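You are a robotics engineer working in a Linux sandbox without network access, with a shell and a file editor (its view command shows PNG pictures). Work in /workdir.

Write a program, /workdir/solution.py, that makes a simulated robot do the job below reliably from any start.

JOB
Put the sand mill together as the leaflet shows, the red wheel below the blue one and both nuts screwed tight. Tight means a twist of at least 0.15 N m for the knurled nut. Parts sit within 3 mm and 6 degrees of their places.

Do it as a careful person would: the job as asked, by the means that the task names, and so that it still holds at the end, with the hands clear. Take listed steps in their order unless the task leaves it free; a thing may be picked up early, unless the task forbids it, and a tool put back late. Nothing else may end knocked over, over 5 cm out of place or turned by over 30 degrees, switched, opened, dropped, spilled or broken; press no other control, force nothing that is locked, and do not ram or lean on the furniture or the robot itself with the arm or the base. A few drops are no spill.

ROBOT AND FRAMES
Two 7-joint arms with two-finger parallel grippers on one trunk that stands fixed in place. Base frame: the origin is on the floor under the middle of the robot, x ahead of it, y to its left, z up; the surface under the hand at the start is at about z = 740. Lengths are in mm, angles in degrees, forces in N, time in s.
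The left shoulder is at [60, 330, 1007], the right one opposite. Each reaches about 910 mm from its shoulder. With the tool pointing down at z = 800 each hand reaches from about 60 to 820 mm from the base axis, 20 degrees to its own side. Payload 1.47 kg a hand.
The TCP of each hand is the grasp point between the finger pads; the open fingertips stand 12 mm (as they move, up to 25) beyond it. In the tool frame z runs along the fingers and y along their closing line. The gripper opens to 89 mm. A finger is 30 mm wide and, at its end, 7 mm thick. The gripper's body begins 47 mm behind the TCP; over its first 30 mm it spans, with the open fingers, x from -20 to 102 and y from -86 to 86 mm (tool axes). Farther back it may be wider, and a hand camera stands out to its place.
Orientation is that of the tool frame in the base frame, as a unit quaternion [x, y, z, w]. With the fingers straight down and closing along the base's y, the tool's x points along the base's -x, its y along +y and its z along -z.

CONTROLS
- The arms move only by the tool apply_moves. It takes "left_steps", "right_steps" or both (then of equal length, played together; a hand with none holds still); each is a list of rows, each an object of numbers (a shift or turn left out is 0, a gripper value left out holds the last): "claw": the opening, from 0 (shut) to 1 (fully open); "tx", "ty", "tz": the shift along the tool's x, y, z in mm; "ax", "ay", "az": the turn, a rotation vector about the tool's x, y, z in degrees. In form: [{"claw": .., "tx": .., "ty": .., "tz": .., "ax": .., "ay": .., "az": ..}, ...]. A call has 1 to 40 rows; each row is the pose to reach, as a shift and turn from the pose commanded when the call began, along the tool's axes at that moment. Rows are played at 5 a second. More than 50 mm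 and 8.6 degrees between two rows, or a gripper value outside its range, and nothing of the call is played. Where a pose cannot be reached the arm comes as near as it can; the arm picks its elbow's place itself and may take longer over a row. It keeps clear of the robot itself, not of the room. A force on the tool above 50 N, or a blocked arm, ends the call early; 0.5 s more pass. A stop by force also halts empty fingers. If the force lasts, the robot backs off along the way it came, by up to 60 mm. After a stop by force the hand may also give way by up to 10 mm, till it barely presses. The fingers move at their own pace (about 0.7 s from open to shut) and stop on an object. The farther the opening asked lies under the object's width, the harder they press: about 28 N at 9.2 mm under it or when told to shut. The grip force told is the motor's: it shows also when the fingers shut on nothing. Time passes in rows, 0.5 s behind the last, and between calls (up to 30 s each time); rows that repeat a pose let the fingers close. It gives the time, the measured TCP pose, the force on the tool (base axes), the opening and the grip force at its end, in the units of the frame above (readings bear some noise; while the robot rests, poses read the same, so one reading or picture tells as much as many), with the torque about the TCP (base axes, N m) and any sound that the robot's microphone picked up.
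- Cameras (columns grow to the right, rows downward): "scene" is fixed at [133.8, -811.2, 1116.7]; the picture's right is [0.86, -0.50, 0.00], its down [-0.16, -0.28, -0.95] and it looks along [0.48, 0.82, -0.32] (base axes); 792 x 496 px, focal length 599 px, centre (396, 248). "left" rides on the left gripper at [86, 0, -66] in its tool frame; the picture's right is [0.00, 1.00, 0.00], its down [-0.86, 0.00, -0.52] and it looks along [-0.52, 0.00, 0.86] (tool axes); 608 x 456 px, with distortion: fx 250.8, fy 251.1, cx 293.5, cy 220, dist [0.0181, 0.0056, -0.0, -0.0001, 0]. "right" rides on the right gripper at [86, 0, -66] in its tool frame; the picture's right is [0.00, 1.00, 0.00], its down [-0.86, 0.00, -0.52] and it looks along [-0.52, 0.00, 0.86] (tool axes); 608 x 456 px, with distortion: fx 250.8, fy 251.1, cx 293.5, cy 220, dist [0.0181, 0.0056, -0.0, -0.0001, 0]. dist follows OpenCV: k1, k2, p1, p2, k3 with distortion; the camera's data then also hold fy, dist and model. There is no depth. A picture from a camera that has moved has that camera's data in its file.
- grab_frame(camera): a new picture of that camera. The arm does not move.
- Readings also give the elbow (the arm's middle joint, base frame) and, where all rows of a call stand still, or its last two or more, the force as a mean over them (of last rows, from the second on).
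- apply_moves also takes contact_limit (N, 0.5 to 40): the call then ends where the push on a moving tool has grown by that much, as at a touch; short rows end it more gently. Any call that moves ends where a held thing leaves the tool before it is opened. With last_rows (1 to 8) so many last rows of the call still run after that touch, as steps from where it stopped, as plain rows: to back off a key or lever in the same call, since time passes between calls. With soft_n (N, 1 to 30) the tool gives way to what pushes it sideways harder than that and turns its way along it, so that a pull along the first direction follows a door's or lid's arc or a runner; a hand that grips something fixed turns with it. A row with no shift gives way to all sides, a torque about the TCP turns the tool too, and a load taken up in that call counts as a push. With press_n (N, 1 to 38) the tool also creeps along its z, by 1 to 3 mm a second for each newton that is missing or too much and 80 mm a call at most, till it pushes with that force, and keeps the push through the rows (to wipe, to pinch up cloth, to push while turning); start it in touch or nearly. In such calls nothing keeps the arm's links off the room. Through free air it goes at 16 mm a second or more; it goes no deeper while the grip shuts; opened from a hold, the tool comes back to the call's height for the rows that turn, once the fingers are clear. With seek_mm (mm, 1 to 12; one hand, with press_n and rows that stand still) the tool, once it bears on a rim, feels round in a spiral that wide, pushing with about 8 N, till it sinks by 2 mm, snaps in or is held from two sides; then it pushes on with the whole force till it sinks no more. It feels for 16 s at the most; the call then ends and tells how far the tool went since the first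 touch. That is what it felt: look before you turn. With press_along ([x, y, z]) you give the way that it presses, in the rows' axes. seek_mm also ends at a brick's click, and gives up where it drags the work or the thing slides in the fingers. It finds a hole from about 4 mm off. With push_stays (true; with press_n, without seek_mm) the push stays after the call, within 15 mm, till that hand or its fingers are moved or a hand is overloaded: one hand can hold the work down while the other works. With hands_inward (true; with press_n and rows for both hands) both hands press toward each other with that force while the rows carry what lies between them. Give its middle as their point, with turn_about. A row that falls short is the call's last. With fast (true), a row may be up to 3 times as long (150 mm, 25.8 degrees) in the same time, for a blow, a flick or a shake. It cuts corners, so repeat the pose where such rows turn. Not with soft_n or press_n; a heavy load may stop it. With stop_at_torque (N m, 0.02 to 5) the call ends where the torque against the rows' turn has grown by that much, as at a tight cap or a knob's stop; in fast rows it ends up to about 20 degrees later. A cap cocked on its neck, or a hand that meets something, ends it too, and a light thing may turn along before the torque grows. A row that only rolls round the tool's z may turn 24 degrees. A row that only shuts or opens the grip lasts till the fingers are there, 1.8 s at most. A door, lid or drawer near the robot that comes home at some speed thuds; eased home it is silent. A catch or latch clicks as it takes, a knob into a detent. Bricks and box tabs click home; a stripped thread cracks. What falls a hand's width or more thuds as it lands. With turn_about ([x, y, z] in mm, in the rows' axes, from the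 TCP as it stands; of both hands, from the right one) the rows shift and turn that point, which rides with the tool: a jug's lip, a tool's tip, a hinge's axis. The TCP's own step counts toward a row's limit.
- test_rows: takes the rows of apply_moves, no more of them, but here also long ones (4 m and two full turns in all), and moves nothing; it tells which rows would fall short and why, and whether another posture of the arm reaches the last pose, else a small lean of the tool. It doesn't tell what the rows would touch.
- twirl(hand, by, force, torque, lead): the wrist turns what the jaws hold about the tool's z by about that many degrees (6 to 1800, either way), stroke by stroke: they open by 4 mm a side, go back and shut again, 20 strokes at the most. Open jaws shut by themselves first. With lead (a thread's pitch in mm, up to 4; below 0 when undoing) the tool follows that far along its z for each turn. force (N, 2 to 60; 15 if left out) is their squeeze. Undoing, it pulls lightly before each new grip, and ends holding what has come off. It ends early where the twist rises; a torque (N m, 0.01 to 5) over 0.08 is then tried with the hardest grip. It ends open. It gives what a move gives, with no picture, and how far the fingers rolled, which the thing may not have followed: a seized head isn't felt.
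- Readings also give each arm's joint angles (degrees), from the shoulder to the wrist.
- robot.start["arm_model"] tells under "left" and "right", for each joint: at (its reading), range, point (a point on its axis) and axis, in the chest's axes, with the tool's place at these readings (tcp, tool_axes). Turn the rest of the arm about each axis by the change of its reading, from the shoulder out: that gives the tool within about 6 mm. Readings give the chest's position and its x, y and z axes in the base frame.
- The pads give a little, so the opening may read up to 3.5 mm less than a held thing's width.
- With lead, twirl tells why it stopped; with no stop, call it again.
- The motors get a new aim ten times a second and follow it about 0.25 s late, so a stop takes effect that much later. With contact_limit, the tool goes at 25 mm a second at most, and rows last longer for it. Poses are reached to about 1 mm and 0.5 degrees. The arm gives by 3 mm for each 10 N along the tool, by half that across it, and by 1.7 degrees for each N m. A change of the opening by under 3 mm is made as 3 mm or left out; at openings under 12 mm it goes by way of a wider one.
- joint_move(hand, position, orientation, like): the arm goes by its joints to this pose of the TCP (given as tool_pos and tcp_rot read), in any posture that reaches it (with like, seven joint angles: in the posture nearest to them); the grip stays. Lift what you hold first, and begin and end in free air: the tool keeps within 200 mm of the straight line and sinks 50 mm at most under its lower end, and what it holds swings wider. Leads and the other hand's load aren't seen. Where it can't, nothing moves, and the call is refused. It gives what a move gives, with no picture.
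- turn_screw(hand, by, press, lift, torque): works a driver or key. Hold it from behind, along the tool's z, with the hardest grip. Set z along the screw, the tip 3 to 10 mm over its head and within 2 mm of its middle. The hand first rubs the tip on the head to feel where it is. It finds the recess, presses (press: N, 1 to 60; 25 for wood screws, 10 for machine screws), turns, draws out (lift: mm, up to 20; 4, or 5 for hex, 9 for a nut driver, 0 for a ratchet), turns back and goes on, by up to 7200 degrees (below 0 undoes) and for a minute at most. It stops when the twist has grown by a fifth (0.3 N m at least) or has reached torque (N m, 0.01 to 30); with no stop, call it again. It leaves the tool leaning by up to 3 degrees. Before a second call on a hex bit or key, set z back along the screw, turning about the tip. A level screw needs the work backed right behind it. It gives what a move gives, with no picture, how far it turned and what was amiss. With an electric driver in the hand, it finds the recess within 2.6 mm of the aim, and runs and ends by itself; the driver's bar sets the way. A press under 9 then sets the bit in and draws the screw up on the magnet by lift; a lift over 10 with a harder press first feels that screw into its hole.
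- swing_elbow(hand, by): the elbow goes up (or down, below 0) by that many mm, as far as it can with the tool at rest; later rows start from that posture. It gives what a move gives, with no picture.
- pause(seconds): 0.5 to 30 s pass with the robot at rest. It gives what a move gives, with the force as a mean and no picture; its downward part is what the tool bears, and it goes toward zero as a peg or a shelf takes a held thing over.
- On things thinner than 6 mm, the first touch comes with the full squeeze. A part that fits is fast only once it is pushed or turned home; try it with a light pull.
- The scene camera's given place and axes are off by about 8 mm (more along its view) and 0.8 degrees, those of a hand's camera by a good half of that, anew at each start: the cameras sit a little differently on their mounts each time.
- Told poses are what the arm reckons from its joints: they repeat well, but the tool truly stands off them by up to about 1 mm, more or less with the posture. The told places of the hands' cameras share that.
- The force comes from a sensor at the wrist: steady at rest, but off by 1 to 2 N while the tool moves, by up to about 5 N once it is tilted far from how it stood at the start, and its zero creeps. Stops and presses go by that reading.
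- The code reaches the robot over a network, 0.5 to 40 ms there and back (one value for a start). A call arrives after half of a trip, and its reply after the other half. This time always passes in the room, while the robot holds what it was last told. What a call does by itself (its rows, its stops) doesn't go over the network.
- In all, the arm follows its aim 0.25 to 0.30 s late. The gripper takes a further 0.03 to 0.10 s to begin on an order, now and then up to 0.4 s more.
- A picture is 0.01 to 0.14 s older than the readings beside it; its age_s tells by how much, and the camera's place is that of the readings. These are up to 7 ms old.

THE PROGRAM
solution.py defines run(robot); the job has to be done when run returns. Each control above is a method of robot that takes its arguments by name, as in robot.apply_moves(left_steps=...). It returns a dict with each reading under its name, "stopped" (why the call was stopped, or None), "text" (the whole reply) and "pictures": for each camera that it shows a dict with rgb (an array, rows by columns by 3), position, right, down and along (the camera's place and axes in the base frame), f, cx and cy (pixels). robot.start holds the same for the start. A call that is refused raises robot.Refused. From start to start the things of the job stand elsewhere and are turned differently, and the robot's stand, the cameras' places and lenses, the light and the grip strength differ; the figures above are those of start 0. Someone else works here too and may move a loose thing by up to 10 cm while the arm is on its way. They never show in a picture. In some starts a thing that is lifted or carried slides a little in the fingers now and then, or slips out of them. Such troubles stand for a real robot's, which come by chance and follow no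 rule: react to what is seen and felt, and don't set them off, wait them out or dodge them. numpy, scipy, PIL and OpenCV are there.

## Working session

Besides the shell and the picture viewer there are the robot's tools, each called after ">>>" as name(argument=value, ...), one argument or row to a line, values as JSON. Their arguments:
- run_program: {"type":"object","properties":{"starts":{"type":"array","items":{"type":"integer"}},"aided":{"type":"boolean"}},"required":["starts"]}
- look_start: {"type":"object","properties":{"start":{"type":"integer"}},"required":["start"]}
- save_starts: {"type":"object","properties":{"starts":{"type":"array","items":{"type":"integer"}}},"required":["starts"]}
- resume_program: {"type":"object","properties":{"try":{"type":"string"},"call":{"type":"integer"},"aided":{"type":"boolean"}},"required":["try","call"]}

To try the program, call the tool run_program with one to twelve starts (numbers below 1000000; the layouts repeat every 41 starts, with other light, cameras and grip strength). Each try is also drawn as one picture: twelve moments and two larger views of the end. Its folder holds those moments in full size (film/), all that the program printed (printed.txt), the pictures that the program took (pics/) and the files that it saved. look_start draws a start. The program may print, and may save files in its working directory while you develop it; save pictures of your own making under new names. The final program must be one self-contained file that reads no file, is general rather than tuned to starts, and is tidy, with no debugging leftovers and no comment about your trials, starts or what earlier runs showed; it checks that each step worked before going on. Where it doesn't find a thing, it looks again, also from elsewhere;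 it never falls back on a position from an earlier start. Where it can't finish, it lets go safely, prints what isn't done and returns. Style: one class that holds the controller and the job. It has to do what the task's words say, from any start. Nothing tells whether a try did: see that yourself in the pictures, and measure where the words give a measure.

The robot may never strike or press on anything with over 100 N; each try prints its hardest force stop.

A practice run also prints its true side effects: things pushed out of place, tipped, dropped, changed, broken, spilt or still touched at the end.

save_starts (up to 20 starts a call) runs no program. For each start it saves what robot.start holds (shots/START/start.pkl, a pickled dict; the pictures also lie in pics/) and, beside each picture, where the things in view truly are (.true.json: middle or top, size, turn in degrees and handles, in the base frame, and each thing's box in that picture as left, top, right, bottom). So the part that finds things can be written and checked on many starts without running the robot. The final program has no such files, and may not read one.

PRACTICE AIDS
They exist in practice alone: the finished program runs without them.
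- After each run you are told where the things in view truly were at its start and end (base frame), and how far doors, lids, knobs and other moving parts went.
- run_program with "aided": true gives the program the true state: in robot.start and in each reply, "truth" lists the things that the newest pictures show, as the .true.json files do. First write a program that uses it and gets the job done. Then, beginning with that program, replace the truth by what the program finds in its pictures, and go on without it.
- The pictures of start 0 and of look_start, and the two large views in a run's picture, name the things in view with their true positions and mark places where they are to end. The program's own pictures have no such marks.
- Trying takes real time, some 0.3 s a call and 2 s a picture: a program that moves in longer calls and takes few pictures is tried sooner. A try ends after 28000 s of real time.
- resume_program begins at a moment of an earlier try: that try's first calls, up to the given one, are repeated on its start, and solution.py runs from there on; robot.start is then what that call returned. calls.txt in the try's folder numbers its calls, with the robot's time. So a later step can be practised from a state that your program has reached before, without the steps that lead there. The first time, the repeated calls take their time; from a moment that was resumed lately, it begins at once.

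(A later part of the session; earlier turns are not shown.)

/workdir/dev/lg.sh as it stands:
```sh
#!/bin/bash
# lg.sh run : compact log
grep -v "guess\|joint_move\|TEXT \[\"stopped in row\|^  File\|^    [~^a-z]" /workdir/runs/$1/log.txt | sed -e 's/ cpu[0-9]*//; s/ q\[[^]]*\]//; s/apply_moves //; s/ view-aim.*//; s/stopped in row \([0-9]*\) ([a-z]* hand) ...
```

View /workdir/runs/020_start18/film.png

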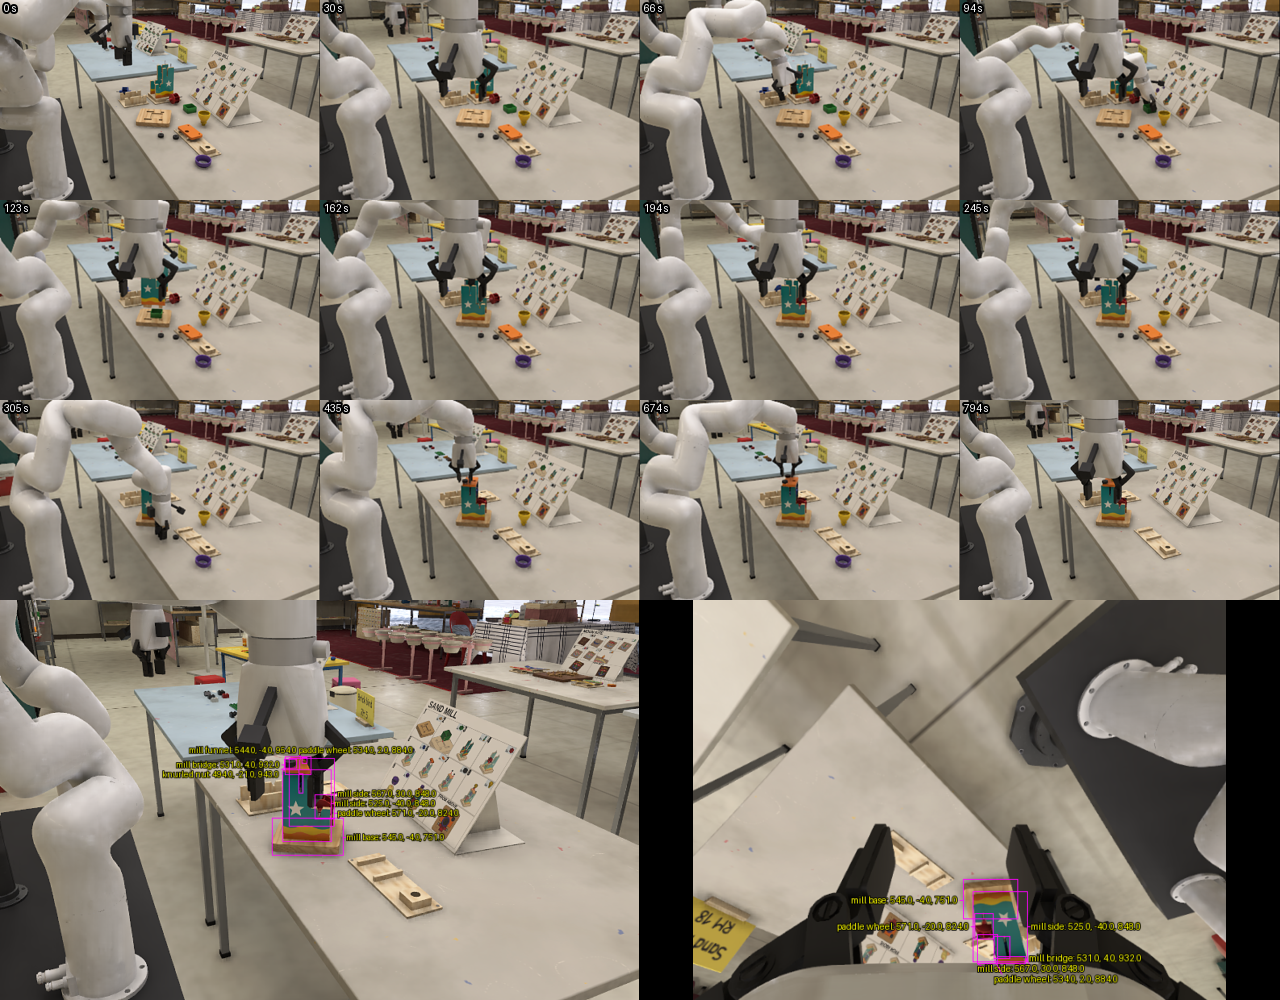

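```bash
cd /workdir
dev/lg.sh 020_start18 220 | grep -v "^ #" | cut -c1-170 | head -190
```

```text
found base 0.69
adjust left [-2.44 -0.22 5.29 0.05 -0.17 0.35] [546.2 -4.21 762. -0. 0. 59.06] 0.97
adjust right [ 0.28 1.73 -5.32 0.19 0.07 -0.01] [548.13 -4.28 762. -0. 0. 59.03] 0.93
found rack 0.48
adjust left [-2.44 0.17 4.95 0.1 -0.17 0.43] [545.87 -4.15 762. -0. 0. 58.99] 0.91
adjust right [ 0.61 2.95 -5.83 0.3 0.03 -0.02] [548.25 -4.03 762. -0. 0. 59.02] 0.9
found red wheel [726.94 137.47 767.8 -5.56 89.88 5.58] 0.87
found blue wheel [ 515.01 343.65 767.8 -113.07 25.73 113.08] 0.86
found tub [750.95 11.35 740. 0. 0. -2.25] 0.88
found bridge [ 622.64 -209.82 758.73 1.07 -1.25 -87.21] 0.91
found funnel [ 732.96 -147.13 740. -0. -0. -4.94] 0.84
found sieve [ 565.35 -402.23 740. -0. 0. -1.34] 0.96
found nut 1 [ 507.51 -165.85 740. -0. 0. -1.49] 1.0
found nut 2 [ 558.96 -203.96 740. -0. -0. -0.66] 1.0
adjust right [-1.03 1.57 -6.63 0.26 0.34 -0.06] [546.42 -3.16 762. -0. 0. 59.19] 0.92
adjust left [-2.64 0.7 4.78 0.18 -0.23 0.4 ] [545.59 -4.97 762. -0. 0. 59. ] 0.97
plan tub left 5.74 [750.86 11.35 775.74 176.85 -3.48 31.18] [ 554.64 -10.29 792.74 79.78 -141. 14.07] True
 follow 0.89 0.89 [-1.88 -0.35 -0.06]
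 sight [-1.88 -0.35 -0.06] [ 0.01 0.09 -0.24] 0.89
 follow 0.94 0.94 [ 0.42 -0.33 -0.02]
 grip [ 0.37 0.26 0.16 -0.09 0.04 0.02] 0.94
plan tub left 5.23 [749.04 11. 800.68 176.84 -3.85 31.03] [ 555.07 -10.08 792.77 79.86 -141.04 14.15] True
 follow 0.91 0.91 [-0.05 -0.12 0.04]
 grip [ 0.12 -0.02 0. -0.01 0.02 0.02] 0.91
 mill [ 0.22 0.2 0.13 -0. -0.01 0.03] 1.0
 off [ -0.45 0.73 -14.47] [ 0.06 0.07 -0.06]
 follow 0.91 0.91 [-0.01 -0.02 0.04]
 grip [ 0.03 -0. -0.03 -0. 0.01 0. ] 0.91
 mill [ 0.03 0.3 0.05 -0. -0.01 -0.02] 1.0
 off [0.21 0.12 0.49] [ 0.07 0.1 -0.15]
 short 0.11
 short 0.11
 mill [ 0.14 -0.67 0.15 0.02 0. 0. ] 0.99
 follow 0.98 0.98 [0.22 0.1 0.07]
 placed tub [0.2 0.07 0.07] 0.17 0.98
plan side 1 left 5.97 [712.39 195.25 927.15 -0.19 170. 0.02] [ 509.98 -31.54 927.15 -170.29 47.2 14.9 ] True
 follow 0.95 0.95 [-3.27 -0.68 -0.02]
 sight [-3.27 -0.68 -0.02] [-0.07 0.03 -0.3 ] 0.95
 follow 0.93 0.93 [ 0.48 -0.53 0.01]
 grip [-0.19 0.39 -0.01 0.3 -0.1 -0.11] 0.93
plan side 1 left 5.06 [709.22 194.68 962.12 0.25 170.03 -0.13] [ 510.34 -31.3 927.11 -170.56 47.42 14.9 ] True
 follow 0.86 0.86 [-0.05 0.08 0.1 ]
 grip [-0.21 0.18 -0.05 0.07 0.04 -0.01] 0.86
 mill [ 0.22 -0.22 0.01 0.01 0. 0.05] 0.92
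 off [ 0.52 0.39 -15.08] [-0.05 0.26 0.04]
 follow 0.88 0.88 [0.07 0. 0.12]
 grip [-0.2 0.04 -0.06 0.02 0.09 -0. ] 0.88
 mill [ 0.01 -0.26 -0.01 0.01 0. -0.02] 0.91
 off [ 0.42 -0.98 0.03] [-0.09 0.26 0.04]
 short 14.97
 short 0.07
 mill [-0.67 0.42 0.1 0.01 -0.05 0.09] 0.91
 follow 0.96 0.96 [ 0.19 0.3 -0.02]
 placed side 1 [-0.01 -0.03 -0.02] 0.31 0.96
plan side 2 left 6.35 [712.24 265.25 927.15 -0.19 170. 0.02] [ 552.43 39.22 927.15 -170.34 47.02 14.9 ] True
 follow 0.96 0.96 [-2.27 -0.64 -0.02]
 sight [-2.27 -0.64 -0.02] [-0.07 -0.03 -0.21] 0.96
 follow 0.91 0.91 [-0.23 -0.17 0.13]
 grip [-0.14 0.33 -0.07 0.17 0.12 -0.04] 0.91
plan side 2 left 5.06 [709.88 264.75 962.14 0.11 169.97 -0.12] [ 552.71 39.44 927.06 -170.44 47.08 15.17] True
 follow 0.86 0.86 [-0.01 -0.12 0.06]
 grip [-0.15 0.12 -0.01 0.01 0.07 0.02] 0.86
 mill [ 0.35 -0.4 0.12 0.02 -0.02 -0.03] 0.92
 off [ 0.24 0.65 -14.88] [0.08 0.14 0.02]
 follow 0.9 0.9 [ 0.04 -0.01 0.05]
 grip [-0.11 0.03 -0.02 0.01 0.05 -0.03] 0.9
 mill [ 0.03 -0.14 0.08 0.02 -0.02 0.01] 0.92
 off [-0.42 -0.22 0.08] [0.05 0.15 0. ]
 short -0.68
 short -0.68
 mill [-0.29 0.44 0.07 0.02 -0.04 0.02] 0.94
 follow 0.93 0.93 [0.31 0.14 0.02]
 placed side 2 [0. 0.03 0.02] 0.27 0.93
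plan red wheel left 5.71 [ 726.19 143.5 802.31 129.67 -114.54 11.34] [ 576.86 -23.62 858.51 -170.34 47.03 14.9 ] True
 follow 0.77 0.76 [-0.96 -0.11 0.01]
 sight [-0.96 -0.11 0.01] [-0.01 0.04 -0.3 ] 0.77
 follow 0.86 0.86 [-0.31 0.25 0.02]
 grip [-0.25 0.19 -0.07 -0.15 -0.04 0.07] 0.86
plan red wheel left 5.32 [ 725.29 143.4 843.32 129.34 -114.85 11.27] [ 577.16 -23.58 858.39 -170.24 46.9 14.77] True
 follow 0.77 0.73 [ 0.9 -0.6 0.75]
 grip [ 0.1 0.06 -0.05 -0.01 0.01 -0.03] 0.77
 mill [ 0.23 0.18 -0.03 0.02 -0.02 -0.05] 0.92
 bearer side 1 [ 0.29 -0.26 0.09] 0.93
 bearer side 2 [ 0.22 -0.22 -0.14] 0.95
 off [ 0.31 0.35 -14.36] [-0.13 0.13 0.09]
 follow 0.77 0.7 [ 1.05 -0.62 0.85]
 grip [ 0.1 0.01 -0.06 -0.01 0.02 -0.01] 0.77
 mill [-0.31 -0.21 0.17 0.01 -0.02 0.08] 0.84
 bearer side 1 [ 0.1 -0.25 0.21] 0.96
 bearer side 2 [ 0.14 -0.07 -0.06] 0.95
 off [-0.07 0.17 -0.1 ] [-0.16 0.06 0.13]
 short -0.1
 short -0.1
 mill [-0.06 0.01 0.16 0.01 -0.02 -0.1 ] 0.86
 follow 0.83 0.9 [ 1.78 -0.84 2.11]
 placed red wheel [ 0.21 -0.09 0.03] 0.11 0.83
plan blue wheel left 5.58 [ 515.01 343.66 802.84 95.88 -152.32 0.01] [ 534.68 1.45 919.04 -173.48 48.02 0. ] True
 follow 0.04 0.0 [0. 0. 0.]
 sight [-1.79 -0.66 -0. ] [0. 0. 3.76] 0.04
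SETBACK the blue wheel isn't where it was
 mill [ 0.96 -0.05 0.82 0.01 0. -0.05] 0.83
review blue wheel 0.1 0.0
review bridge 0.92 0.92
review funnel 0.83 0.83
review sieve 0.98 0.95
review nut 1 1.0 1.0
review nut 2 0.98 0.98
found blue wheel [597.68 333.64 767.8 -42.07 83. 44.05] 0.9
plan blue wheel left 6.79 [595.86 334.91 802.77 170.62 -53.58 5.4 ] [ 535.22 2.27 919.04 -173.46 48.09 0. ] True
 follow 0.7 0.7 [-0.34 -0.38 0.05]
 sight [-0.33 -0.39 0.05] [-0.04 0.02 0.32] 0.7
 follow 0.74 0.77 [-0.06 -0.17 0.82]
 grip [-0.44 0.12 -0.1 0.08 -0.06 -0.15] 0.74
plan blue wheel left 5.55 [ 598.05 332.81 868.84 -171.54 53.32 2.08] [535.67 2.14 918.94 173.3 -48.29 0.06] True
 follow 0.8 0.79 [ 0.81 -0.68 0.98]
 grip [ 0.19 0.14 -0.06 0.09 0.03 -0.13] 0.8
 mill [-0.51 -0.01 0.1 0.02 -0.04 0.2 ] 0.88
 bearer side 1 [-0.22 -0.25 0.17] 0.95
 bearer side 2 [-0.02 -0.01 -0.2 ] 0.9
 off [ -0.43 -0.15 -15.14] [-0.19 0.31 0.11]
 follow 0.74 0.78 [ 0.82 -0.61 1.12]
 grip [ 0.04 0.06 -0.05 0.05 0.01 -0.05] 0.74
 mill [ 0.1 -0.19 0.09 0. -0.04 -0.07] 0.86
 bearer side 1 [-0.34 -0.17 0.2 ] 0.93
 bearer side 2 [-0.18 0.08 -0.19] 0.91
 off [-0.05 -0.49 0.23] [-0.26 0.31 -0.02]
 short -0.03
 short -0.03
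 mill [-0.28 -0.04 -0.03 0.02 -0.04 -0.01] 0.82
 follow 0.77 0.75 [ 1.45 -0.69 1.22]
 placed blue wheel [ 0.53 -0.24 -0.03] 0.03 0.77
plan bridge right 5.3 [ 621.1 -209.74 776.54 -129.63 123.33 -1.77] [ 531.2 3.84 945.2 -156.57 -88.8 -0. ] True
 follow 0.94 0.94 [-0.3 0.06 -0.04]
 sight [-0.3 0.06 -0.04] [-0.04 0.17 0.18] 0.94
 follow 0.85 0.85 [ 0.07 -1.04 -0.18]
 grip [ 1.07 -0.05 0.18 -0.13 -0.07 0.14] 0.85
plan bridge right 5.14 [ 620.85 -209.67 817.5 -129.93 123.22 -1.62] [ 530.7 2.9 945.37 -156.34 -88.92 0.01] True
 follow 0.93 0.93 [-0.05 0.02 -0.11]
 grip [-0.03 -0.1 0.11 -0.13 0.04 0.12] 0.93
 mill [ 1.87 0.04 0.06 -0. -0. 0.12] 0.91
 bearer side 1 [-0.33 0.01 0.01] 1.0
 bearer side 2 [ 0.01 -0.02 -0.03] 0.95
 off [ 0.65 1.35 -13.93] [-0.14 0.26 -0.02]
 follow 0.89 0.89 [-0.02 -0.04 -0.13]
 grip [-0.06 -0.03 0.13 -0.11 0.04 0.04] 0.89
 mill [ 0.13 0.06 0.09 0. -0.01 0.05] 0.93
 bearer side 1 [-0.52 0.09 -0. ] 1.0
 bearer side 2 [-0.1 -0.13 -0.04] 0.95
 off [-0.34 -0.2 0.48] [-0.1 0.38 0.14]
 short 1.02
 short 1.02
 mill [ 0.13 -0.03 -0.07 0.02 0.02 -0.18] 0.92
 follow 0.97 0.97 [0.13 0.4 0. ]
 placed bridge [0.12 0.39 0. ] 0.22 0.97
plan nut 1 right 7.95 [ 506.22 -165.74 766.08 179.99 -1.74 0.02] [494.62 -20.15 963.87 156.58 88.78 -0. ] True
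 follow 1.0 1.0 [-0.62 0.08 0. ]
 sight [-0.62 0.08 0. ] [ 0. -0.01 0.48] 1.0
 follow 1.0 1.0 [-0.35 0.1 0.03]
 grip [-0.33 -0.08 -0.03 0.02 -0.04 -0. ] 1.0
plan nut 1 right 5.88 [ 505.56 -165.74 797.08 178.32 -24.48 0.02] [ 494.86 -19.91 963.84 -156.58 -88.78 -0.07] True
 follow 1.0 1.0 [-0.02 -0.01 -0. ]
 grip [-0.01 -0.01 0. 0. -0.02 0. ] 1.0
 mill [-0.06 -0.08 0.11 0.01 0.02 0.03] 0.94
 bearer bridge [ 0.17 0.18 -0.1 ] 0.95
 off [ 0.6 -0.14 -13.86] [-0.22 0.18 -0.03]
 follow 1.0 1.0 [-0. 0.02 -0. ]
 grip [ 0.02 -0.01 0. 0. -0.02 0. ] 1.0
 mill [ 0.07 -0.07 0.16 0. 0. 0.04] 0.9
 bearer bridge [ 0.18 0.2 -0.03] 0.94
 off [-0.48 0.24 0.41] [-0.2 0.14 0.15]
 short 4.59
 short 4.59
SETBACK the nut 1 doesn't go home
 mill [-2.47 0.2 0.05 0.06 -0.01 -0.46] 0.91
review funnel 0.98 0.98
review sieve 0.98 0.98
review nut 2 0.99 0.99
plan nut 1 right 6.85 [ 300. -500. 1090. -76.07 163.14 0. ] [ 493.47 -21.66 963.84 -156.87 -88.24 -0.12] True
 follow 1.0 1.0 [-0.07 -0.08 0.01]
 grip [-0.1 -0.02 -0.01 0. -0.02 0. ] 1.0
 mill [ 2.02 -0.36 0.13 0.01 -0.03 0.11] 0.86
 bearer bridge [-0.17 -0.32 -0.09] 0.96
 off [ 1.45 0.35 -14.16] [-0.2 0.09 0.05]
 follow 1.0 1.0 [ 0.01 0.02 -0. ]
 grip [ 0.03 -0. 0. 0. -0.01 0. ] 1.0
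 mill [-0.2 0.06 0.18 0.01 -0.04 0.12] 0.75
 bearer bridge [-0.16 -0.26 -0.02] 0.96
 off [-0.57 -0.07 -0.48] [-0.16 0.09 0.23]
 short 3.78
 short -0.82
```

```bash
cd /workdir && dev/lg.sh 020_start18 260 | awk '/plan nut 1/{c++} c>=2' | grep -v "follow\|look\|bearer\| grip" | cut -c1-230 | head -120
```

```text
plan nut 1 right 5.88 [ 505.56 -165.74 797.08 178.32 -24.48 0.02] [ 494.86 -19.91 963.84 -156.58 -88.78 -0.07] True
 mill [-0.06 -0.08 0.11 0.01 0.02 0.03] 0.94
 off [ 0.6 -0.14 -13.86] [-0.22 0.18 -0.03]
 #194 312.6s r n2 pos[495.7, -20.1, 980.4] F[0.2, 0.6, 0.5] M[-0.11, 0.03, -0.01] w25.9/21.7 miss[ 0.6 -0.26 -0.34][ 0.12 0.01 -0.15]
 mill [ 0.07 -0.07 0.16 0. 0. 0.04] 0.9
 off [-0.48 0.24 0.41] [-0.2 0.14 0.15]
 #196 315.1s r n7 {'contact_limit': 6} pos[496.0, -19.5, 974.4] F[0.2, 0.7, 0.7] M[-0.11, 0.02, -0.01] w25.9/21.8 STOP7 touch
 short 4.59
 #197 323.4s r n39 {'press_n': 6, 'press_along': [-0.002726819531395294, 0.000756782513118268, 0.9999959958597187]} pos[496.4, -20.0, 974.4] F[0.3, 0.4, 5.8] M[-0.1, 0.04, -0.01] w25.9/22.5 miss[ 0.4 -0.5 0. ][ 0.23 -0.4 -0.06]
 short 4.59
 #198 331.8s r n39 {'press_n': 6, 'press_along': [-0.009686918862311539, -0.0031756785789589814, 0.9999480379842336]} pos[496.5, -19.9, 974.3] F[1.4, 0.1, 5.7] M[-0.15, 0.06, -0.01] w25.9/22.0 miss[ 0.1 0.1 -0.1][-0.1 -0.06 -0. ]
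 #199 332.7s r n2 pos[494.9, -20.3, 987.0] F[0.3, 0.9, 0.1] M[-0.16, 0.05, -0.01] w25.9/22.0 miss[-1.6 -0.4 -3.81][-0.13 0.46 0.06]
SETBACK the nut 1 doesn't go home
 mill [-2.47 0.2 0.05 0.06 -0.01 -0.46] 0.91
review funnel 0.98 0.98
review sieve 0.98 0.98
review nut 2 0.99 0.99
plan nut 1 right 6.85 [ 300. -500. 1090. -76.07 163.14 0. ] [ 493.47 -21.66 963.84 -156.87 -88.24 -0.12] True
 mill [ 2.02 -0.36 0.13 0.01 -0.03 0.11] 0.86
 off [ 1.45 0.35 -14.16] [-0.2 0.09 0.05]
 #214 361.4s r n2 pos[495.2, -20.6, 981.3] F[0.7, 0.7, 0.5] M[-0.12, 0.09, -0.01] w25.9/22.6 miss[ 0.45 -0.15 0.56][ 0.09 0.03 -0.15]
 mill [-0.2 0.06 0.18 0.01 -0.04 0.12] 0.75
 off [-0.57 -0.07 -0.48] [-0.16 0.09 0.23]
 #216 364.4s r n7 {'contact_limit': 6} pos[495.2, -19.7, 973.6] F[0.3, 0.8, 0.3] M[-0.14, 0.04, -0.01] w25.9/22.0 STOP7 touch
 short 3.78
 #217 372.8s r n39 {'press_n': 6, 'press_along': [-0.006208932787203067, -0.0011954094677230445, 0.9999800098751217]} pos[494.7, -19.6, 969.0] F[-0.1, 0.6, 4.8] M[-0.04, 0.03, 0.01] w25.9/21.6 miss[-0.5 0.1 -4.6][-0.14 -0.21 0.16]
 short -0.82
 #218 434.9s twirl r n0 {'by': 1800, 'force': 15, 'lead': 1.0, 'torque': 0.25} pos[494.1, -19.3, 967.0] F[0.3, 0.5, 0.3] M[-0.08, 0.04, 0.0] w38.7/0.1 
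 TEXT ['fingers rolled: 1080.0', 'strokes: 7']
 #219 494.8s twirl r n0 {'by': 1800, 'force': 15, 'lead': 1.0, 'torque': 0.25} pos[492.8, -20.0, 965.4] F[0.5, 0.6, 0.3] M[-0.09, 0.06, -0.01] w38.7/0.1 
 TEXT ['fingers rolled: 900.0', 'strokes: 6']
 #220 527.4s twirl r n0 {'by': 1800, 'force': 15, 'lead': 1.0, 'torque': 0.25} pos[493.0, -20.2, 964.2] F[0.4, 0.6, 0.1] M[-0.1, 0.05, -0.01] w39.7/0.0 the twist at the wrist rose to the torque asked for
 TEXT ['fingers rolled: 183.0', 'strokes: 4', 'stopped: the twist at the wrist rose to the torque asked for']
 #221 528.6s r n3 pos[492.0, -19.7, 1000.2] F[0.6, 0.8, 0.2] M[-0.12, 0.07, -0.01] w39.7/0.1 miss[-0.35 0.13 1.01][ 0.02 -0.11 -0.11]
 mill [ 0.39 0.33 0.04 0.02 -0.02 0.18] 0.65
 placed nut 1 [-0.09 -0.33 0.03] 0.03 1.0
plan nut 2 right 7.26 [ 556.91 -205.48 766.25 179.95 4.34 0. ] [537.05 50.89 963.87 156.57 88.8 -0. ] True
 #223 531.2s r n2 pos[492.2, -19.5, 999.8] F[0.5, 0.8, 0.0] M[-0.12, 0.07, -0.01] w39.7/0.0 miss[-0.15 0.33 0.61][ 0. -0. -0.]
 sight [0.43 1.79 0. ] [-0.02 -0.01 1.81] 1.0
 #227 536.2s r n1 pos[557.6, -203.9, 821.1] F[0.4, 0.5, 0.2] M[-0.09, 0.04, 0.0] w39.7/0.0 miss[ 0.27 -0.25 -0.15][-0.2 -0.11 -0.22]
 #228 539.0s r n2 {'contact_limit': 6} pos[557.5, -203.6, 766.2] F[0.3, 0.6, 0.2] M[-0.1, 0.04, 0.0] w39.7/0.0 miss[ 0.15 0.08 -0.05][-0.2 -0.11 -0.22]
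 #229 540.1s r n2 pos[557.5, -203.6, 766.3] F[0.4, 0.6, 0.2] M[-0.1, 0.06, 0.0] w25.3/22.3 miss[0.15 0.08 0.05][-0.2 -0.11 -0.22]
 #230 541.3s r n3 pos[556.7, -203.6, 797.3] F[0.4, 0.7, 0.0] M[-0.11, 0.06, 0.0] w25.3/21.8 miss[-0.65 0.08 0.05][-0.2 -0.11 -0.22]
plan nut 2 right 6.39 [ 557.29 -203.4 797.25 -171.87 -53.49 -0.02] [ 537.4 51.31 963.82 -156.56 -88.79 -0.08] True
 mill [-0.07 -0. -0.1 0.01 -0.01 -0.27] 0.83
 off [ 0.69 -0.34 -13.96] [-0.22 0.27 -0.14]
 #236 548.7s r n2 pos[538.1, 49.6, 981.4] F[0.3, 0.8, 0.3] M[-0.12, 0.04, 0.0] w25.3/22.2 miss[ 0.11 -0.56 0.26][-0.02 -0.2 0.07]
 mill [-0.06 0.18 -0.02 0.01 -0.01 0.09] 0.81
 off [-0.41 0.64 -0.18] [-0.2 0.27 -0.07]
 #238 551.1s r n7 {'contact_limit': 6} pos[537.0, 50.3, 969.5] F[-0.9, 1.5, 4.6] M[-0.13, 0.1, -0.01] w25.3/21.4 miss[-0.69 0.06 3.28][ 0.23 -0.19 0.04]
 short -0.72
 short -0.72
 #239 613.9s twirl r n0 {'by': 1800, 'force': 15, 'lead': 1.0, 'torque': 0.25} pos[536.0, 50.4, 967.6] F[0.6, 0.9, 0.2] M[-0.12, 0.07, -0.01] w38.4/0.0 
 TEXT ['fingers rolled: 1090.0', 'strokes: 7']
 #240 673.9s twirl r n0 {'by': 1800, 'force': 15, 'lead': 1.0, 'torque': 0.25} pos[534.5, 49.4, 966.5] F[0.5, 0.7, 0.3] M[-0.1, 0.06, -0.01] w38.4/0.1 
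 TEXT ['fingers rolled: 890.0', 'strokes: 6']
 #241 706.0s twirl r n0 {'by': 1800, 'force': 15, 'lead': 1.0, 'torque': 0.25} pos[534.7, 49.2, 966.6] F[0.5, 0.6, 0.5] M[-0.1, 0.06, -0.02] w38.7/0.2 the twist at the wrist rose to the torque asked for
 TEXT ['fingers rolled: 183.0', 'strokes: 4', 'stopped: the twist at the wrist rose to the torque asked for']
 #242 707.2s r n3 pos[534.7, 49.7, 1001.3] F[0.6, 0.6, -0.2] M[-0.11, 0.07, -0.01] w38.7/0.0 miss[ 0.08 0.15 -0.3 ][ 0.1 0.05 -0. ]
 mill [-0.14 0.56 -0.15 -0.05 -0.02 -0.01] 0.83
 placed nut 2 [-0.44 -0.67 0.09] 0.03 1.0
plan funnel right 6.93 [ 730.16 -148.55 808.14 -85.47 148.47 7.35] [ 544.19 -1.96 991.03 -103.29 137.25 9.04] True
 sight [ 0.24 1.76 -0.01] [ 0.01 -0.02 3.28] 0.97
 #247 715.0s r n1 pos[726.2, -155.3, 861.8] F[0.5, 0.7, 0.5] M[-0.12, 0.06, -0.01] w68.8/0.1 miss[ 0.11 -0.13 -0.51][-0.06 0.15 -0.12]
 #248 717.8s r n2 {'contact_limit': 6} pos[730.7, -146.9, 807.6] F[0.5, 0.7, 0.4] M[-0.12, 0.06, -0.01] w68.8/0.1 miss[ 0.34 -0.12 -0.52][-0.06 0.15 -0.12]
 #249 718.9s r n2 pos[730.8, -146.8, 807.7] F[0.5, 0.6, 0.5] M[-0.1, 0.04, 0.0] w54.4/21.6 miss[ 0.44 -0.02 -0.42][-0.06 0.15 -0.12]
 #250 720.1s r n3 pos[730.4, -147.2, 841.7] F[0.6, 0.7, -0.5] M[-0.11, 0.06, -0.01] w54.4/22.0 miss[ 0.04 -0.42 -0.42][-0.12 0.25 -0.11]
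plan funnel right 5.23 [ 730.36 -146.78 842.12 -89.74 146.05 7.71] [ 544.38 -2.26 990.91 -170.41 47.39 14.68] True
 mill [-0.21 -1.1 -0.09 -0.03 -0.04 0.15] 0.78
 off [ 0.24 -1.07 -12.5 ] [-0.21 -0.1 0.06]
 #255 726.4s r n2 pos[544.4, -3.6, 1010.0] F[1.1, 0.5, 0.2] M[-0.08, 0.13, 0.02] w54.4/21.7 miss[-0.14 -0.43 -0.9 ][ 0.23 0.01 -0.27]
 mill [-0.36 0.46 -0.06 -0.02 -0.04 -0.09] 0.77
 off [-0.28 0.33 0.82] [-0.24 0.13 0.07]
 #257 730.0s r n10 {'contact_limit': 6} pos[544.7, -3.7, 990.5] F[0.1, -0.4, 5.7] M[-0.21, 0.14, 0.01] w54.4/21.8 miss[ 0.58 -0.43 3.68][ 0.07 -0.17 -0.18]
 short -0.32
 short -0.32
 #258 731.6s r n2 pos[544.7, -3.7, 990.4] F[0.6, 0.7, 0.4] M[-0.13, 0.06, 0.01] w61.6/0.1 miss[ 0. 0. -0.1][0.03 0.11 0. ]
 #259 733.5s r n3 pos[549.9, -5.6, 1021.9] F[0.5, 0.8, 0.2] M[-0.12, 0.05, 0.01] w61.6/0.0 miss[ 0.11 1.11 -3.1 ][-0. -0. -0.]
 #260 734.3s r n1 pos[549.1, -6.8, 1024.5] F[0.4, 0.9, 0.2] M[-0.14, 0.04, 0.01] w61.6/0.0 miss[-0.69 -0.09 -0.5 ][-0. -0. -0.]
 mill [ 0.09 -0.33 -0.51 0.03 -0.01 -0.1 ] 0.77
 placed funnel [ 0.31 -0.62 -0.08] 0.07 1.0
plan sieve right 6.53 [ 562.1 -402.87 775.15 108.2 -109.96 30.94] [ 544.4 -2.29 1011.92 137.01 -80.89 39.29] True
 sight [2.43 1.76 0.03] [ 0. -0. -0.3] 1.0
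 #265 739.9s r n1 pos[566.0, -371.2, 822.2] F[0.6, 0.8, 0.1] M[-0.1, 0.06, -0.07] w71.5/0.0 miss[0.81 0.81 0.36][0.03 0.08 0.19]
 #266 742.6s r n2 {'contact_limit': 6} pos[563.9, -401.7, 774.9] F[0.5, 1.0, 0.2] M[-0.12, 0.05, -0.05] w71.5/0.0 miss[-0.63 -0.59 -0.28][-0.07 0.14 0.09]
 #267 743.8s r n2 pos[565.0, -400.4, 775.9] F[0.6, 1.0, 0.4] M[-0.11, 0.07, -0.05] w57.9/22.2 miss[0.47 0.71 0.72][0.03 0.08 0.19]
 #268 745.0s r n3 pos[564.1, -400.8, 804.0] F[0.3, 0.9, -0.1] M[-0.11, 0.02, -0.04] w57.9/21.9 miss[-0.43 0.31 -0.18][-0.07 0.14 0.09]
plan sieve right 6.44 [ 564.76 -401.1 804.18 91.43 -121.82 26.11] [ 544.18 -2.26 1011.88 136.98 -80.85 39.26] True
 mill [ 0.86 0.57 -0.03 -0. -0.02 0.07] 0.85
 off [ 0.02 0.69 -14.36] [-0.15 0.06 0.21]
 #273 749.8s r n2 pos[544.7, -0.6, 1027.1] F[0.5, 1.0, 0.2] M[-0.1, 0.05, -0.07] w57.9/21.8 miss[0.58 0.51 0.26][ 0.02 -0.02 -0.26]
 mill [-0.17 -0.07 -0.12 -0. -0.03 0.07] 0.85
 off [-0.61 -0.69 -0.24] [-0.18 0.03 0.27]
 #275 752.5s r n8 {'contact_limit': 6} pos[545.1, -1.1, 1016.0] F[0.5, 0.8, 0.6] M[-0.1, 0.05, -0.08] w57.9/22.2 STOP8 touch
 short 4.14
 #276 760.8s r n39 {'press_n': 6, 'press_along': [-0.5281354799799567, 0.004666826028206533, 0.8491472990719355]} pos[545.3, -1.3, 1015.8] F[0.8, -0.4, 5.1] M[-0.13, 0.0, -0.09] w57.9/22.2 miss[ 0.2 -0.2 -0.2][-0.23 -0.03 -0.19]
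 short 3.94
 #277 769.2s r n39 {'press_n': 6, 'press_along': [-0.531357669196237, 0.0030794764889964243, 0.8471419858624035]} pos[545.1, -1.2, 1011.2] F[0.9, 0.1, 5.1] M[-0.17, 0.08, -0.07] w57.9/21.7 miss[-0.2 0.1 -4.6][-0.04 0.15 -0.04]
 #278 770.8s r n2 pos[545.1, -1.1, 1011.2] F[0.5, 1.1, 0.3] M[-0.12, 0.05, -0.08] w64.8/0.1 miss[0. 0.1 0. ][0.04 0.14 0.13]
 #279 771.9s r n3 pos[534.5, 15.0, 1038.0] F[0.7, 1.2, 0.3] M[-0.13, 0.08, -0.1] w64.8/0.1 miss[-1.59 -0.04 -2.86][0.04 0.14 0.13]
 #280 772.7s r n1 pos[537.1, 14.8, 1041.2] F[0.6, 1.0, 0.1] M[-0.12, 0.06, -0.09] w64.8/0.0 miss[ 1.01 -0.24 0.34][0.04 0.14 0.13]
 mill [ 0.25 -0.52 -0.12 0.03 0.02 -0.17] 0.85
 placed sieve [0.44 0. 0.01] 0.03 1.0
 mill [-0.74 0.94 -0.36 0.14 0.01 -0.07] 0.76
 placed tub [-0.12 0.17 0.02] 0.08 0.71
 placed side 1 [ 0.28 0.43 -0. ] 0.33 0.8
 placed side 2 [-0.38 -0.33 0.04] 0.56 0.9
 placed red wheel [-0.32 0.06 -0.04] 0.2 0.73
 placed blue wheel [-0.58 -0.84 -0.03] 0.17 0.85
 placed bridge [ 0.42 -0.3 -0.25] 0.53 0.88
 placed nut 1 [ 0.59 0.36 -0.26] 0.11 0.77
 placed nut 2 [ 0.17 -0.09 -0.16] 0.11 0.78
 placed funnel [ 0.51 -0.83 -0.06] 0.15 0.9
 placed sieve [1.51 0.79 0.09] 0.17 0.68
```

```bash
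cd /workdir && dev/lg.sh 020_start27 260 | awk '/plan red wheel/{c++} c>=2' | awk '/SETBACK/{s++} s<2' | cut -c1-200 | head -90; dev/lg.sh 020_start2 260 | awk '/shift/{c++} c>=2' | awk '/SETBACK/{s++} s<2' | cut -c1-230 | head -60
```

```text
plan red wheel right 5.25 [399.91 141.37 843.86 174.4 44.4 -0.13] [ 516.64 -16.76 858.55 -178.83 7.38 15.63] True
 #109 look right v34
 follow 0.82 0.85 [0.33 0.02 0.14]
 grip [ 0.13 -0.01 -0. 0. 0.02 -0. ] 0.82
 mill [ 0.66 -0.21 0.05 0.02 -0. 0.07] 0.92
 bearer side 1 [0.48 0. 0.02] 0.95
 bearer side 2 [ 0.59 -0.05 -0.13] 0.94
 off [ 0.91 0.8 -13.98] [0.04 0.1 0.03]
 #110 179.7s r n2 pos[517.1, -15.9, 886.1] F[0.0, 0.1, -0.3] M[0.0, -0.02, -0.02] w32.8/28.2 miss[-0.21 0.2 0.58][ 0.01 -0.26 0.05]
 #111 look right v35
 follow 0.8 0.83 [0.14 0.06 0.21]
 grip [-0.06 -0.02 -0.01 0.01 -0.01 0.01] 0.8
 mill [ 0.1 0.06 0.09 0.02 -0. -0.02] 0.9
 bearer side 1 [ 0.35 -0.03 0.1 ] 0.92
 bearer side 2 [ 0.42 -0.04 -0.01] 0.94
 off [ 0.07 -0.15 -0.51] [-0.01 0.12 0.02]
 #112 183.3s r n12 {'contact_limit': 6} pos[517.4, -15.6, 858.3] F[-0.1, -0.3, 0.1] M[0.06, -0.04, -0.05] w32.8/27.7 STOP12 touch
 short -0.29
 short -0.29
 #113 184.4s r n2 pos[517.5, -15.6, 858.3] F[-0.1, -0.2, 0.0] M[0.04, -0.02, -0.03] w39.2/0.1 miss[0.1 0. 0. ][-0. -0. -0.]
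 #114 185.6s r n3 pos[523.1, -16.7, 892.5] F[-0.7, -0.3, 0.0] M[0.04, -0.1, -0.05] w39.2/0.1 miss[-0.28 -0.57 -0.28][ 0. -0. -0.]
 #115 look right v36
 mill [ 0.07 -0.11 0.06 0.02 -0. 0.12] 0.83
 follow 0.97 0.97 [ 0.5 0.42 -0.02]
 placed red wheel [ 0.5 0.42 -0.02] 0.09 0.97
plan blue wheel left 5.58 [638.37 352.22 802.84 180. 0.29 -0.27] [ 468. -11.93 919.04 -179.86 7.08 0. ] True
 #119 look left v37
 follow 0.82 0.82 [ 0.08 -1.22 0.02]
 sight [ 0.05 -1.22 0.02] [ 0.01 -0.01 0.09] 0.82
 #120 193.3s l n1 pos[638.5, 350.5, 858.4] F[-0.4, 0.2, -0.2] M[-0.04, -0.08, 0.0] w45.6/0.2 miss[-0.08 -0.48 0.54][-0.01 0.18 -0.16]
 #121 196.1s l n2 {'contact_limit': 6} pos[638.6, 350.9, 803.1] F[-0.4, -0.2, -0.4] M[0.03, -0.06, 0.0] w45.6/0.1 miss[ 0.18 -0.09 0.24][-0.01 0.18 -0.16]
 #122 197.2s l n2 pos[638.7, 350.9, 803.1] F[-0.5, -0.1, -0.3] M[0.01, -0.05, 0.0] w32.8/27.7 miss[ 0.28 -0.09 0.24][-0.13 0.18 -0.16]
 #123 198.9s l n6 pos[638.2, 351.2, 869.3] F[-0.4, 0.0, -0.7] M[0.0, -0.07, 0.0] w32.8/27.9 miss[-0.22 0.21 0.44][-0.01 0.18 -0.04]
 #124 look left v38
 follow 0.84 0.86 [ 0.09 -0.21 -0.39]
 grip [ 0.31 0.18 0.04 0.03 0.06 -0.07] 0.84
plan blue wheel left 5.28 [ 638.42 350.99 868.86 -179.99 -0.43 0.26] [467.7 -11.72 919.08 179.83 -7.19 -0.09] True
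 #128 look left v39
 follow 0.8 0.81 [ 0.08 -0.11 0.05]
 grip [ 0.03 0.09 -0.01 0.02 0.02 -0.05] 0.8
 mill [-0.66 0.77 0.02 0.03 -0.03 -0.05] 0.88
 bearer side 1 [ 0.37 -0.2 0.12] 0.92
 bearer side 2 [ 0.43 -0.22 -0.16] 0.94
 off [ -0.65 -0.33 -13.64] [-0.05 -0.24 0.16]
 #129 205.6s l n2 pos[467.0, -13.0, 971.2] F[-0.4, -0.2, -0.6] M[0.02, -0.07, 0.01] w32.8/27.7 miss[-0.25 -0.57 0.14][ 0.05 0.26 -0.13]
 #130 look left v40
 follow 0.79 0.79 [ 0.06 -0.03 0.05]
 grip [ 0.02 0.03 -0.01 0.03 0.02 -0.04] 0.79
 mill [-0.23 -0.02 0.01 0.03 -0.03 0.03] 0.87
 bearer side 1 [ 0.26 -0.17 0.11] 0.91
 bearer side 2 [ 0.33 -0.18 -0.16] 0.94
 off [ 0.13 0.4 -0.15] [-0.06 -0.19 0.15]
 #131 210.8s l n20 {'contact_limit': 6} pos[467.5, -13.5, 919.5] F[0.0, 0.1, -0.3] M[-0.04, -0.01, 0.0] w32.8/27.8 STOP20 touch
 short 0.45
 short 0.45
 #132 211.9s l n2 pos[467.3, -12.2, 919.5] F[-0.2, 0.0, -0.2] M[0.0, -0.03, 0.0] w39.2/0.1 miss[-0.2 1.3 0. ][0. 0. 0.]
 #133 213.1s l n3 pos[467.3, -12.1, 955.1] F[-0.4, 0.2, -0.4] M[-0.03, -0.06, 0.01] w39.2/0.1 miss[-0.21 0.11 0.6 ][-0. -0.11 -0. ]
 #134 look left v41
 mill [ 0.19 0.04 0.02 0.03 -0.05 0.09] 0.81
 follow 0.66 0.79 [ 2.09 -1.07 2.71]
 placed blue wheel [ 2.09 -1.07 2.71] 0.8 0.79
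SETBACK the blue wheel doesn't sit right
 #135 214.6s l n2 pos[467.2, -12.2, 954.6] F[-0.3, 0.1, -0.4] M[-0.02, -0.05, 0.0] w46.0/0.0 miss[-0.1 -0.1 -0.5][0. 0.11 0. ]
 #136 215.7s l n3 pos[467.1, -11.9, 989.2] F[-0.4, 0.0, -0.3] M[0.01, -0.06, 0.0] w46.0/0.0 miss[-0.34 0.21 -0.9 ][0. 0.11 0. ]
 #138 look left v42
 #140 look left v43
 #142 look left v44
 #144 look left v45
 #146 look left v46
 #149 look right v47
 #151 look right v48
 #153 look right v49
 #155 look right v50
 #157 look right v51
 mill [ 0.2 -0.88 0.16 0.05 -0.01 -0.24] 0.87
review bridge 0.91 0.91
review funnel 0.99 0.99
review sieve 0.95 0.85
review nut 1 1.0 1.0
review nut 2 1.0 1.0
review blue wheel 0.66 0.55
shift [-128.73 -14.31 -0. ]
 #60 117.8s l n2 pos[300.0, 500.3, 1089.8] F[0.2, 0.2, -0.4] M[-0.03, 0.01, 0.0] w32.0/0.0 miss[ 0. 0.3 -0.2][ 0.1 -0.05 0.1 ]
 #65 look left v19
 mill [-0.1 0.09 0.09 0. -0. -0. ] 1.0
 #66 128.6s l n1 pos[701.2, 16.9, 820.1] F[0.2, 0.2, -0.3] M[-0.05, 0.02, 0.0] w32.0/0.0 miss[ 0.31 -0.13 0.34][ 0.01 -0.18 0.01]
 #67 131.3s l n10 {'contact_limit': 4} pos[704.5, 15.1, 785.6] F[0.1, 0.1, 0.4] M[0.03, 0.07, 0.01] w32.0/0.2 STOP10 touch
 #68 132.1s l n1 pos[704.6, 15.3, 786.3] F[0.3, -0.2, -0.4] M[0.02, 0.05, 0.01] w32.0/0.1 miss[ 0.1 0.2 -0.5][-0.11 -0.01 -0.01]
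 #69 134.6s l n18 {'contact_limit': 12} pos[669.9, 11.9, 790.7] F[0.3, -0.1, -0.1] M[0.01, 0.04, 0.0] w32.0/0.0 STOP6 touch
 #70 135.3s l n1 pos[674.3, 12.2, 790.4] F[0.2, 0.1, -0.2] M[-0.02, 0.03, 0.01] w32.0/0.1 miss[ 0.42 -0.14 -0.3 ][-0.01 0.11 -0. ]
 #71 137.1s l n6 pos[674.2, 12.7, 850.8] F[0.5, 0.0, -0.2] M[-0.02, 0.06, 0.0] w32.0/0.1 miss[0.32 0.36 0.1 ][-0. 0. -0.]
 #72 look left v20
 mill [ 0.18 7.25 0.07 0. -0. 2.58] 1.0
shift [-109.4 -12.59 -0. ]
 #73 138.6s l n2 pos[674.3, 12.6, 851.1] F[0.5, -0.1, -0.2] M[-0.01, 0.05, 0.01] w32.0/0.0 miss[0.42 0.26 0.4 ][-0. 0. -0.]
 #75 look left v21
 mill [ 0.03 0.07 0.15 0. -0. -0.02] 0.95
 #76 142.1s l n1 pos[681.5, 14.6, 820.3] F[0.3, 0.1, -0.4] M[-0.02, 0.03, 0.01] w32.0/0.1 miss[-0.15 -0.23 0.16][ 0.15 -0.05 0.13]
 #77 144.8s l n10 {'contact_limit': 4} pos[685.9, 12.8, 785.6] F[0.4, -0.1, -0.1] M[0.01, 0.07, 0.01] w32.0/0.0 STOP10 touch
 #78 145.6s l n1 pos[685.9, 12.9, 786.4] F[0.3, 0.0, -0.3] M[-0.01, 0.06, 0.0] w32.0/0.0 miss[ 0. 0.1 -0.4][ 0. -0. -0.]
 #79 150.8s l n15 {'contact_limit': 12} pos[568.3, -0.3, 786.9] F[0.5, -0.1, -0.1] M[0.01, 0.08, -0.01] w32.0/0.1 miss[-0.26 0.41 0.1 ][ 0.09 -0.08 -0.07]
 #80 151.6s l n1 pos[572.3, 0.0, 786.9] F[0.5, -0.1, -0.2] M[0.01, 0.07, -0.01] w32.0/0.1 miss[-0.23 0.25 0.1 ][ 0. -0. -0.]
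 #81 153.3s l n6 pos[572.4, 0.0, 847.2] F[0.4, 0.0, -0.5] M[0.01, 0.06, 0.01] w32.0/0.2 miss[-0.13 0.25 0.4 ][ 0. -0.01 -0.08]
 #82 look left v22
 mill [ 2.99 6.91 0.01 0. -0. 0.74] 0.3
SETBACK the base hasn't followed the hand
 #83 154.6s l n2 pos[572.5, 0.3, 847.0] F[0.4, -0.1, -0.6] M[0.02, 0.04, 0.01] w38.8/0.1 miss[ 0.1 0.3 -0.2][-0. 0.01 0.08]
 #84 155.8s l n3 pos[567.8, 2.0, 882.0] F[0.4, 0.1, -0.3] M[0.0, 0.06, 0.01] w38.8/0.0 miss[-0.2 -0.07 0.14][-0.08 -0.09 -0. ]
 #86 look left v23
 #88 look left v24
 #90 look left v25
 #92 look left v26
 #94 look left v27
 #97 look right v28
 #99 look right v29
 #101 look right v30
 #103 look right v31
 #105 look right v32
 mill [ 2.22 14.9 0.01 0. -0. 0.13] 0.3
 mill [-0.04 -0.03 0.09 0. -0. 0. ] 0.94
review side 1 0.92 0.41
review side 2 0.94 0.69
review red wheel 0.89 0.89
review blue wheel 0.87 0.87
review tub 0.94 0.94
review bridge 0.9 0.9
review funnel 0.99 0.99
review sieve 0.98 0.98
review nut 1 1.0 1.0
review nut 2 1.0 1.0
shift [-108.55 -12.89 -0. ]
 #106 194.1s l n2 pos[299.7, 500.2, 1089.8] F[0.4, 0.1, -0.2] M[0.0, 0.06, 0.01] w32.0/0.1 miss[-0.3 0.2 -0.2][-0.2 -0.16 -0.05]
 #110 look left v33
 mill [ 0.29 0.28 0.16 0. -0. -0.03] 0.93
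 #111 205.2s l n1 pos[680.9, 14.8, 820.9] F[0.2, 0.1, -0.4] M[-0.01, 0.01, -0.01] w32.0/0.0 miss[-0.15 -0.08 0.76][ 0. -0.07 0.02]
 #112 208.1s l n10 {'contact_limit': 4} pos[686.0, 13.3, 785.9] F[0.3, -0.1, -0.5] M[0.0, 0.04, 0.01] w32.0/0.0 STOP10 touch
 #113 208.8s l n1 pos[684.8, 12.8, 786.8] F[0.2, 0.0, -0.5] M[-0.01, 0.03, 0.0] w32.0/0.0 miss[-1.2 -0.5 -0.3][-0.07 -0.09 -0.08]
 #114 214.2s l n15 {'contact_limit': 12} pos[568.9, -1.0, 787.1] F[0.4, 0.0, -0.5] M[-0.01, 0.06, 0.01] w32.0/0.0 miss[0.6 0.03 0.3 ][-0. 0. 0.]
 #115 214.9s l n1 pos[572.5, -0.7, 787.1] F[0.1, 0.2, -0.4] M[-0.02, 0.01, 0.02] w32.0/0.1 miss[ 0.22 -0.14 0.3 ][0.07 0.09 0.08]
 #116 217.5s l n6 pos[573.0, -0.9, 845.4] F[0.3, 0.0, -0.4] M[-0.01, 0.03, 0.01] w32.0/0.1 miss[ 0.72 -0.34 -1.4 ][0.08 0.09 0. ]
 #117 look left v34
```

```bash
cd /workdir && cat dev/ov.py | head -50; cat dev/two.sh; grep -n "look right" runs/020_start18/log.txt | tail -8 | cut -c1-60
```

```text
"""ov.py run call[:focus[:half]] ... : overlays (state after the look) on the pictures taken at these calls"""
from lib import *
kit=make_kit(); d=load(sys.argv[1]); ims=[]; size=int(os.environ.get('S',480))
for a in sys.argv[2:]:
    a=a.split(':'); call=int(a[0]); i=[p['call'] for p in d['pics']].index(call); v=d['view'](i)
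    s=d['snap'].get(call+1,d['snap'][call]); P=dict(s['poses']); h=d['snap'][call]['held'] and (s['held'] or d['snap'][call]['held'])
    if h and h.hand==v.hand: P[h.name]=v.tool@inv(h.hold.tool)
    items={n:(kit[n.split()[0]].form,T) for n,T in P.items()}
    focus=a[1].replace('_',' ') if len(a)>1 and a[1] else None
    if focus:
        c=project(v,put(items[focus][1],items[focus][0].centre)); r=float(a[2]) if len(a)>2 else 1.15*items[focus][0].radius*250/norm(put(items[focus][1],items[focus][0].centre)-v.pose[:3,3])
        crop=np.r_[c-r,c+r]
    else: crop=np.array([0,0,608,456.])
    sc=size/(crop[2]-crop[0]); M=np.array([[sc,0,-crop[0]*sc],[0,sc,-crop[1]*sc]])
    im=cv2.warpAffine(np.clip(v.rgb*(170/np.percentile(v.rgb,80)),0,255).astype(np.uint8),M,(size,int(round((crop[3]-crop[1])*sc))),flags=cv2.INTER_CUBIC)
    if not os.environ.get('RAW'):
      for n,(f,T) in items.items():
        e=contour(f,T,v,[it for m,it in items.items() if m!=n])
        for p,o in zip(e.pixels,e.outline): cv2.circle(im,tuple(np.round((p-crop[:2])*sc*8).astype(int)),7,(255,0,255) if o else (0,255,255),-1,cv2.LINE_AA,3)
    ims.append(im)
tile(ims,'/workdir/v/a.png',min(len(ims),int(os.environ.get('C',2))))
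#!/bin/bash
# raw row over overlay row; G = gamma
cd /workdir; export S=${S:-400} C=${C:-3}
RAW=1 python dev/ov.py "$@" && cp v/a.png v/b.png && python dev/ov.py "$@" && python -c "
import cv2,numpy as np
a=np.vstack([cv2.imread('v/b.png'),cv2.imread('v/a.png')]); cv2.imwrite('v/a.png',(255*(a/255.)**${G:-1}).astype(np.uint8))"
572:  #264 look right v79 view-aim [-0.31 -0.23 -0.22] [ 0.0
579:  #269 look right v80 view-aim [-0.43  0.31 -0.18] [0.04
585:  #272 look right v81 view-aim [-0.08  0.46  0.32] [ 0.1
592:  #274 look right v82 view-aim [0.58 0.51 0.26] [ 0.12 -
607:  #281 look right v83 view-aim [ 1.01 -0.24  0.34] [0.06
613:  #284 look right v84 view-aim [-0.22  0.5  -0.17] [0.16
616:  #287 look right v85 view-aim [0.09 0.7  0.14] [-0.08 -
618:  #289 look right v86 view-aim [-0.05  0.17  0.34] [0.24
```

```bash
cd /workdir && dev/two.sh 020_start27 130:blue_wheel 134:blue_wheel 119:blue_wheel && cp v/a.png v/w.png && dev/two.sh 020_start18 272:sieve:110 269:sieve:110 284:sieve:70
```

```text
(no output)
```

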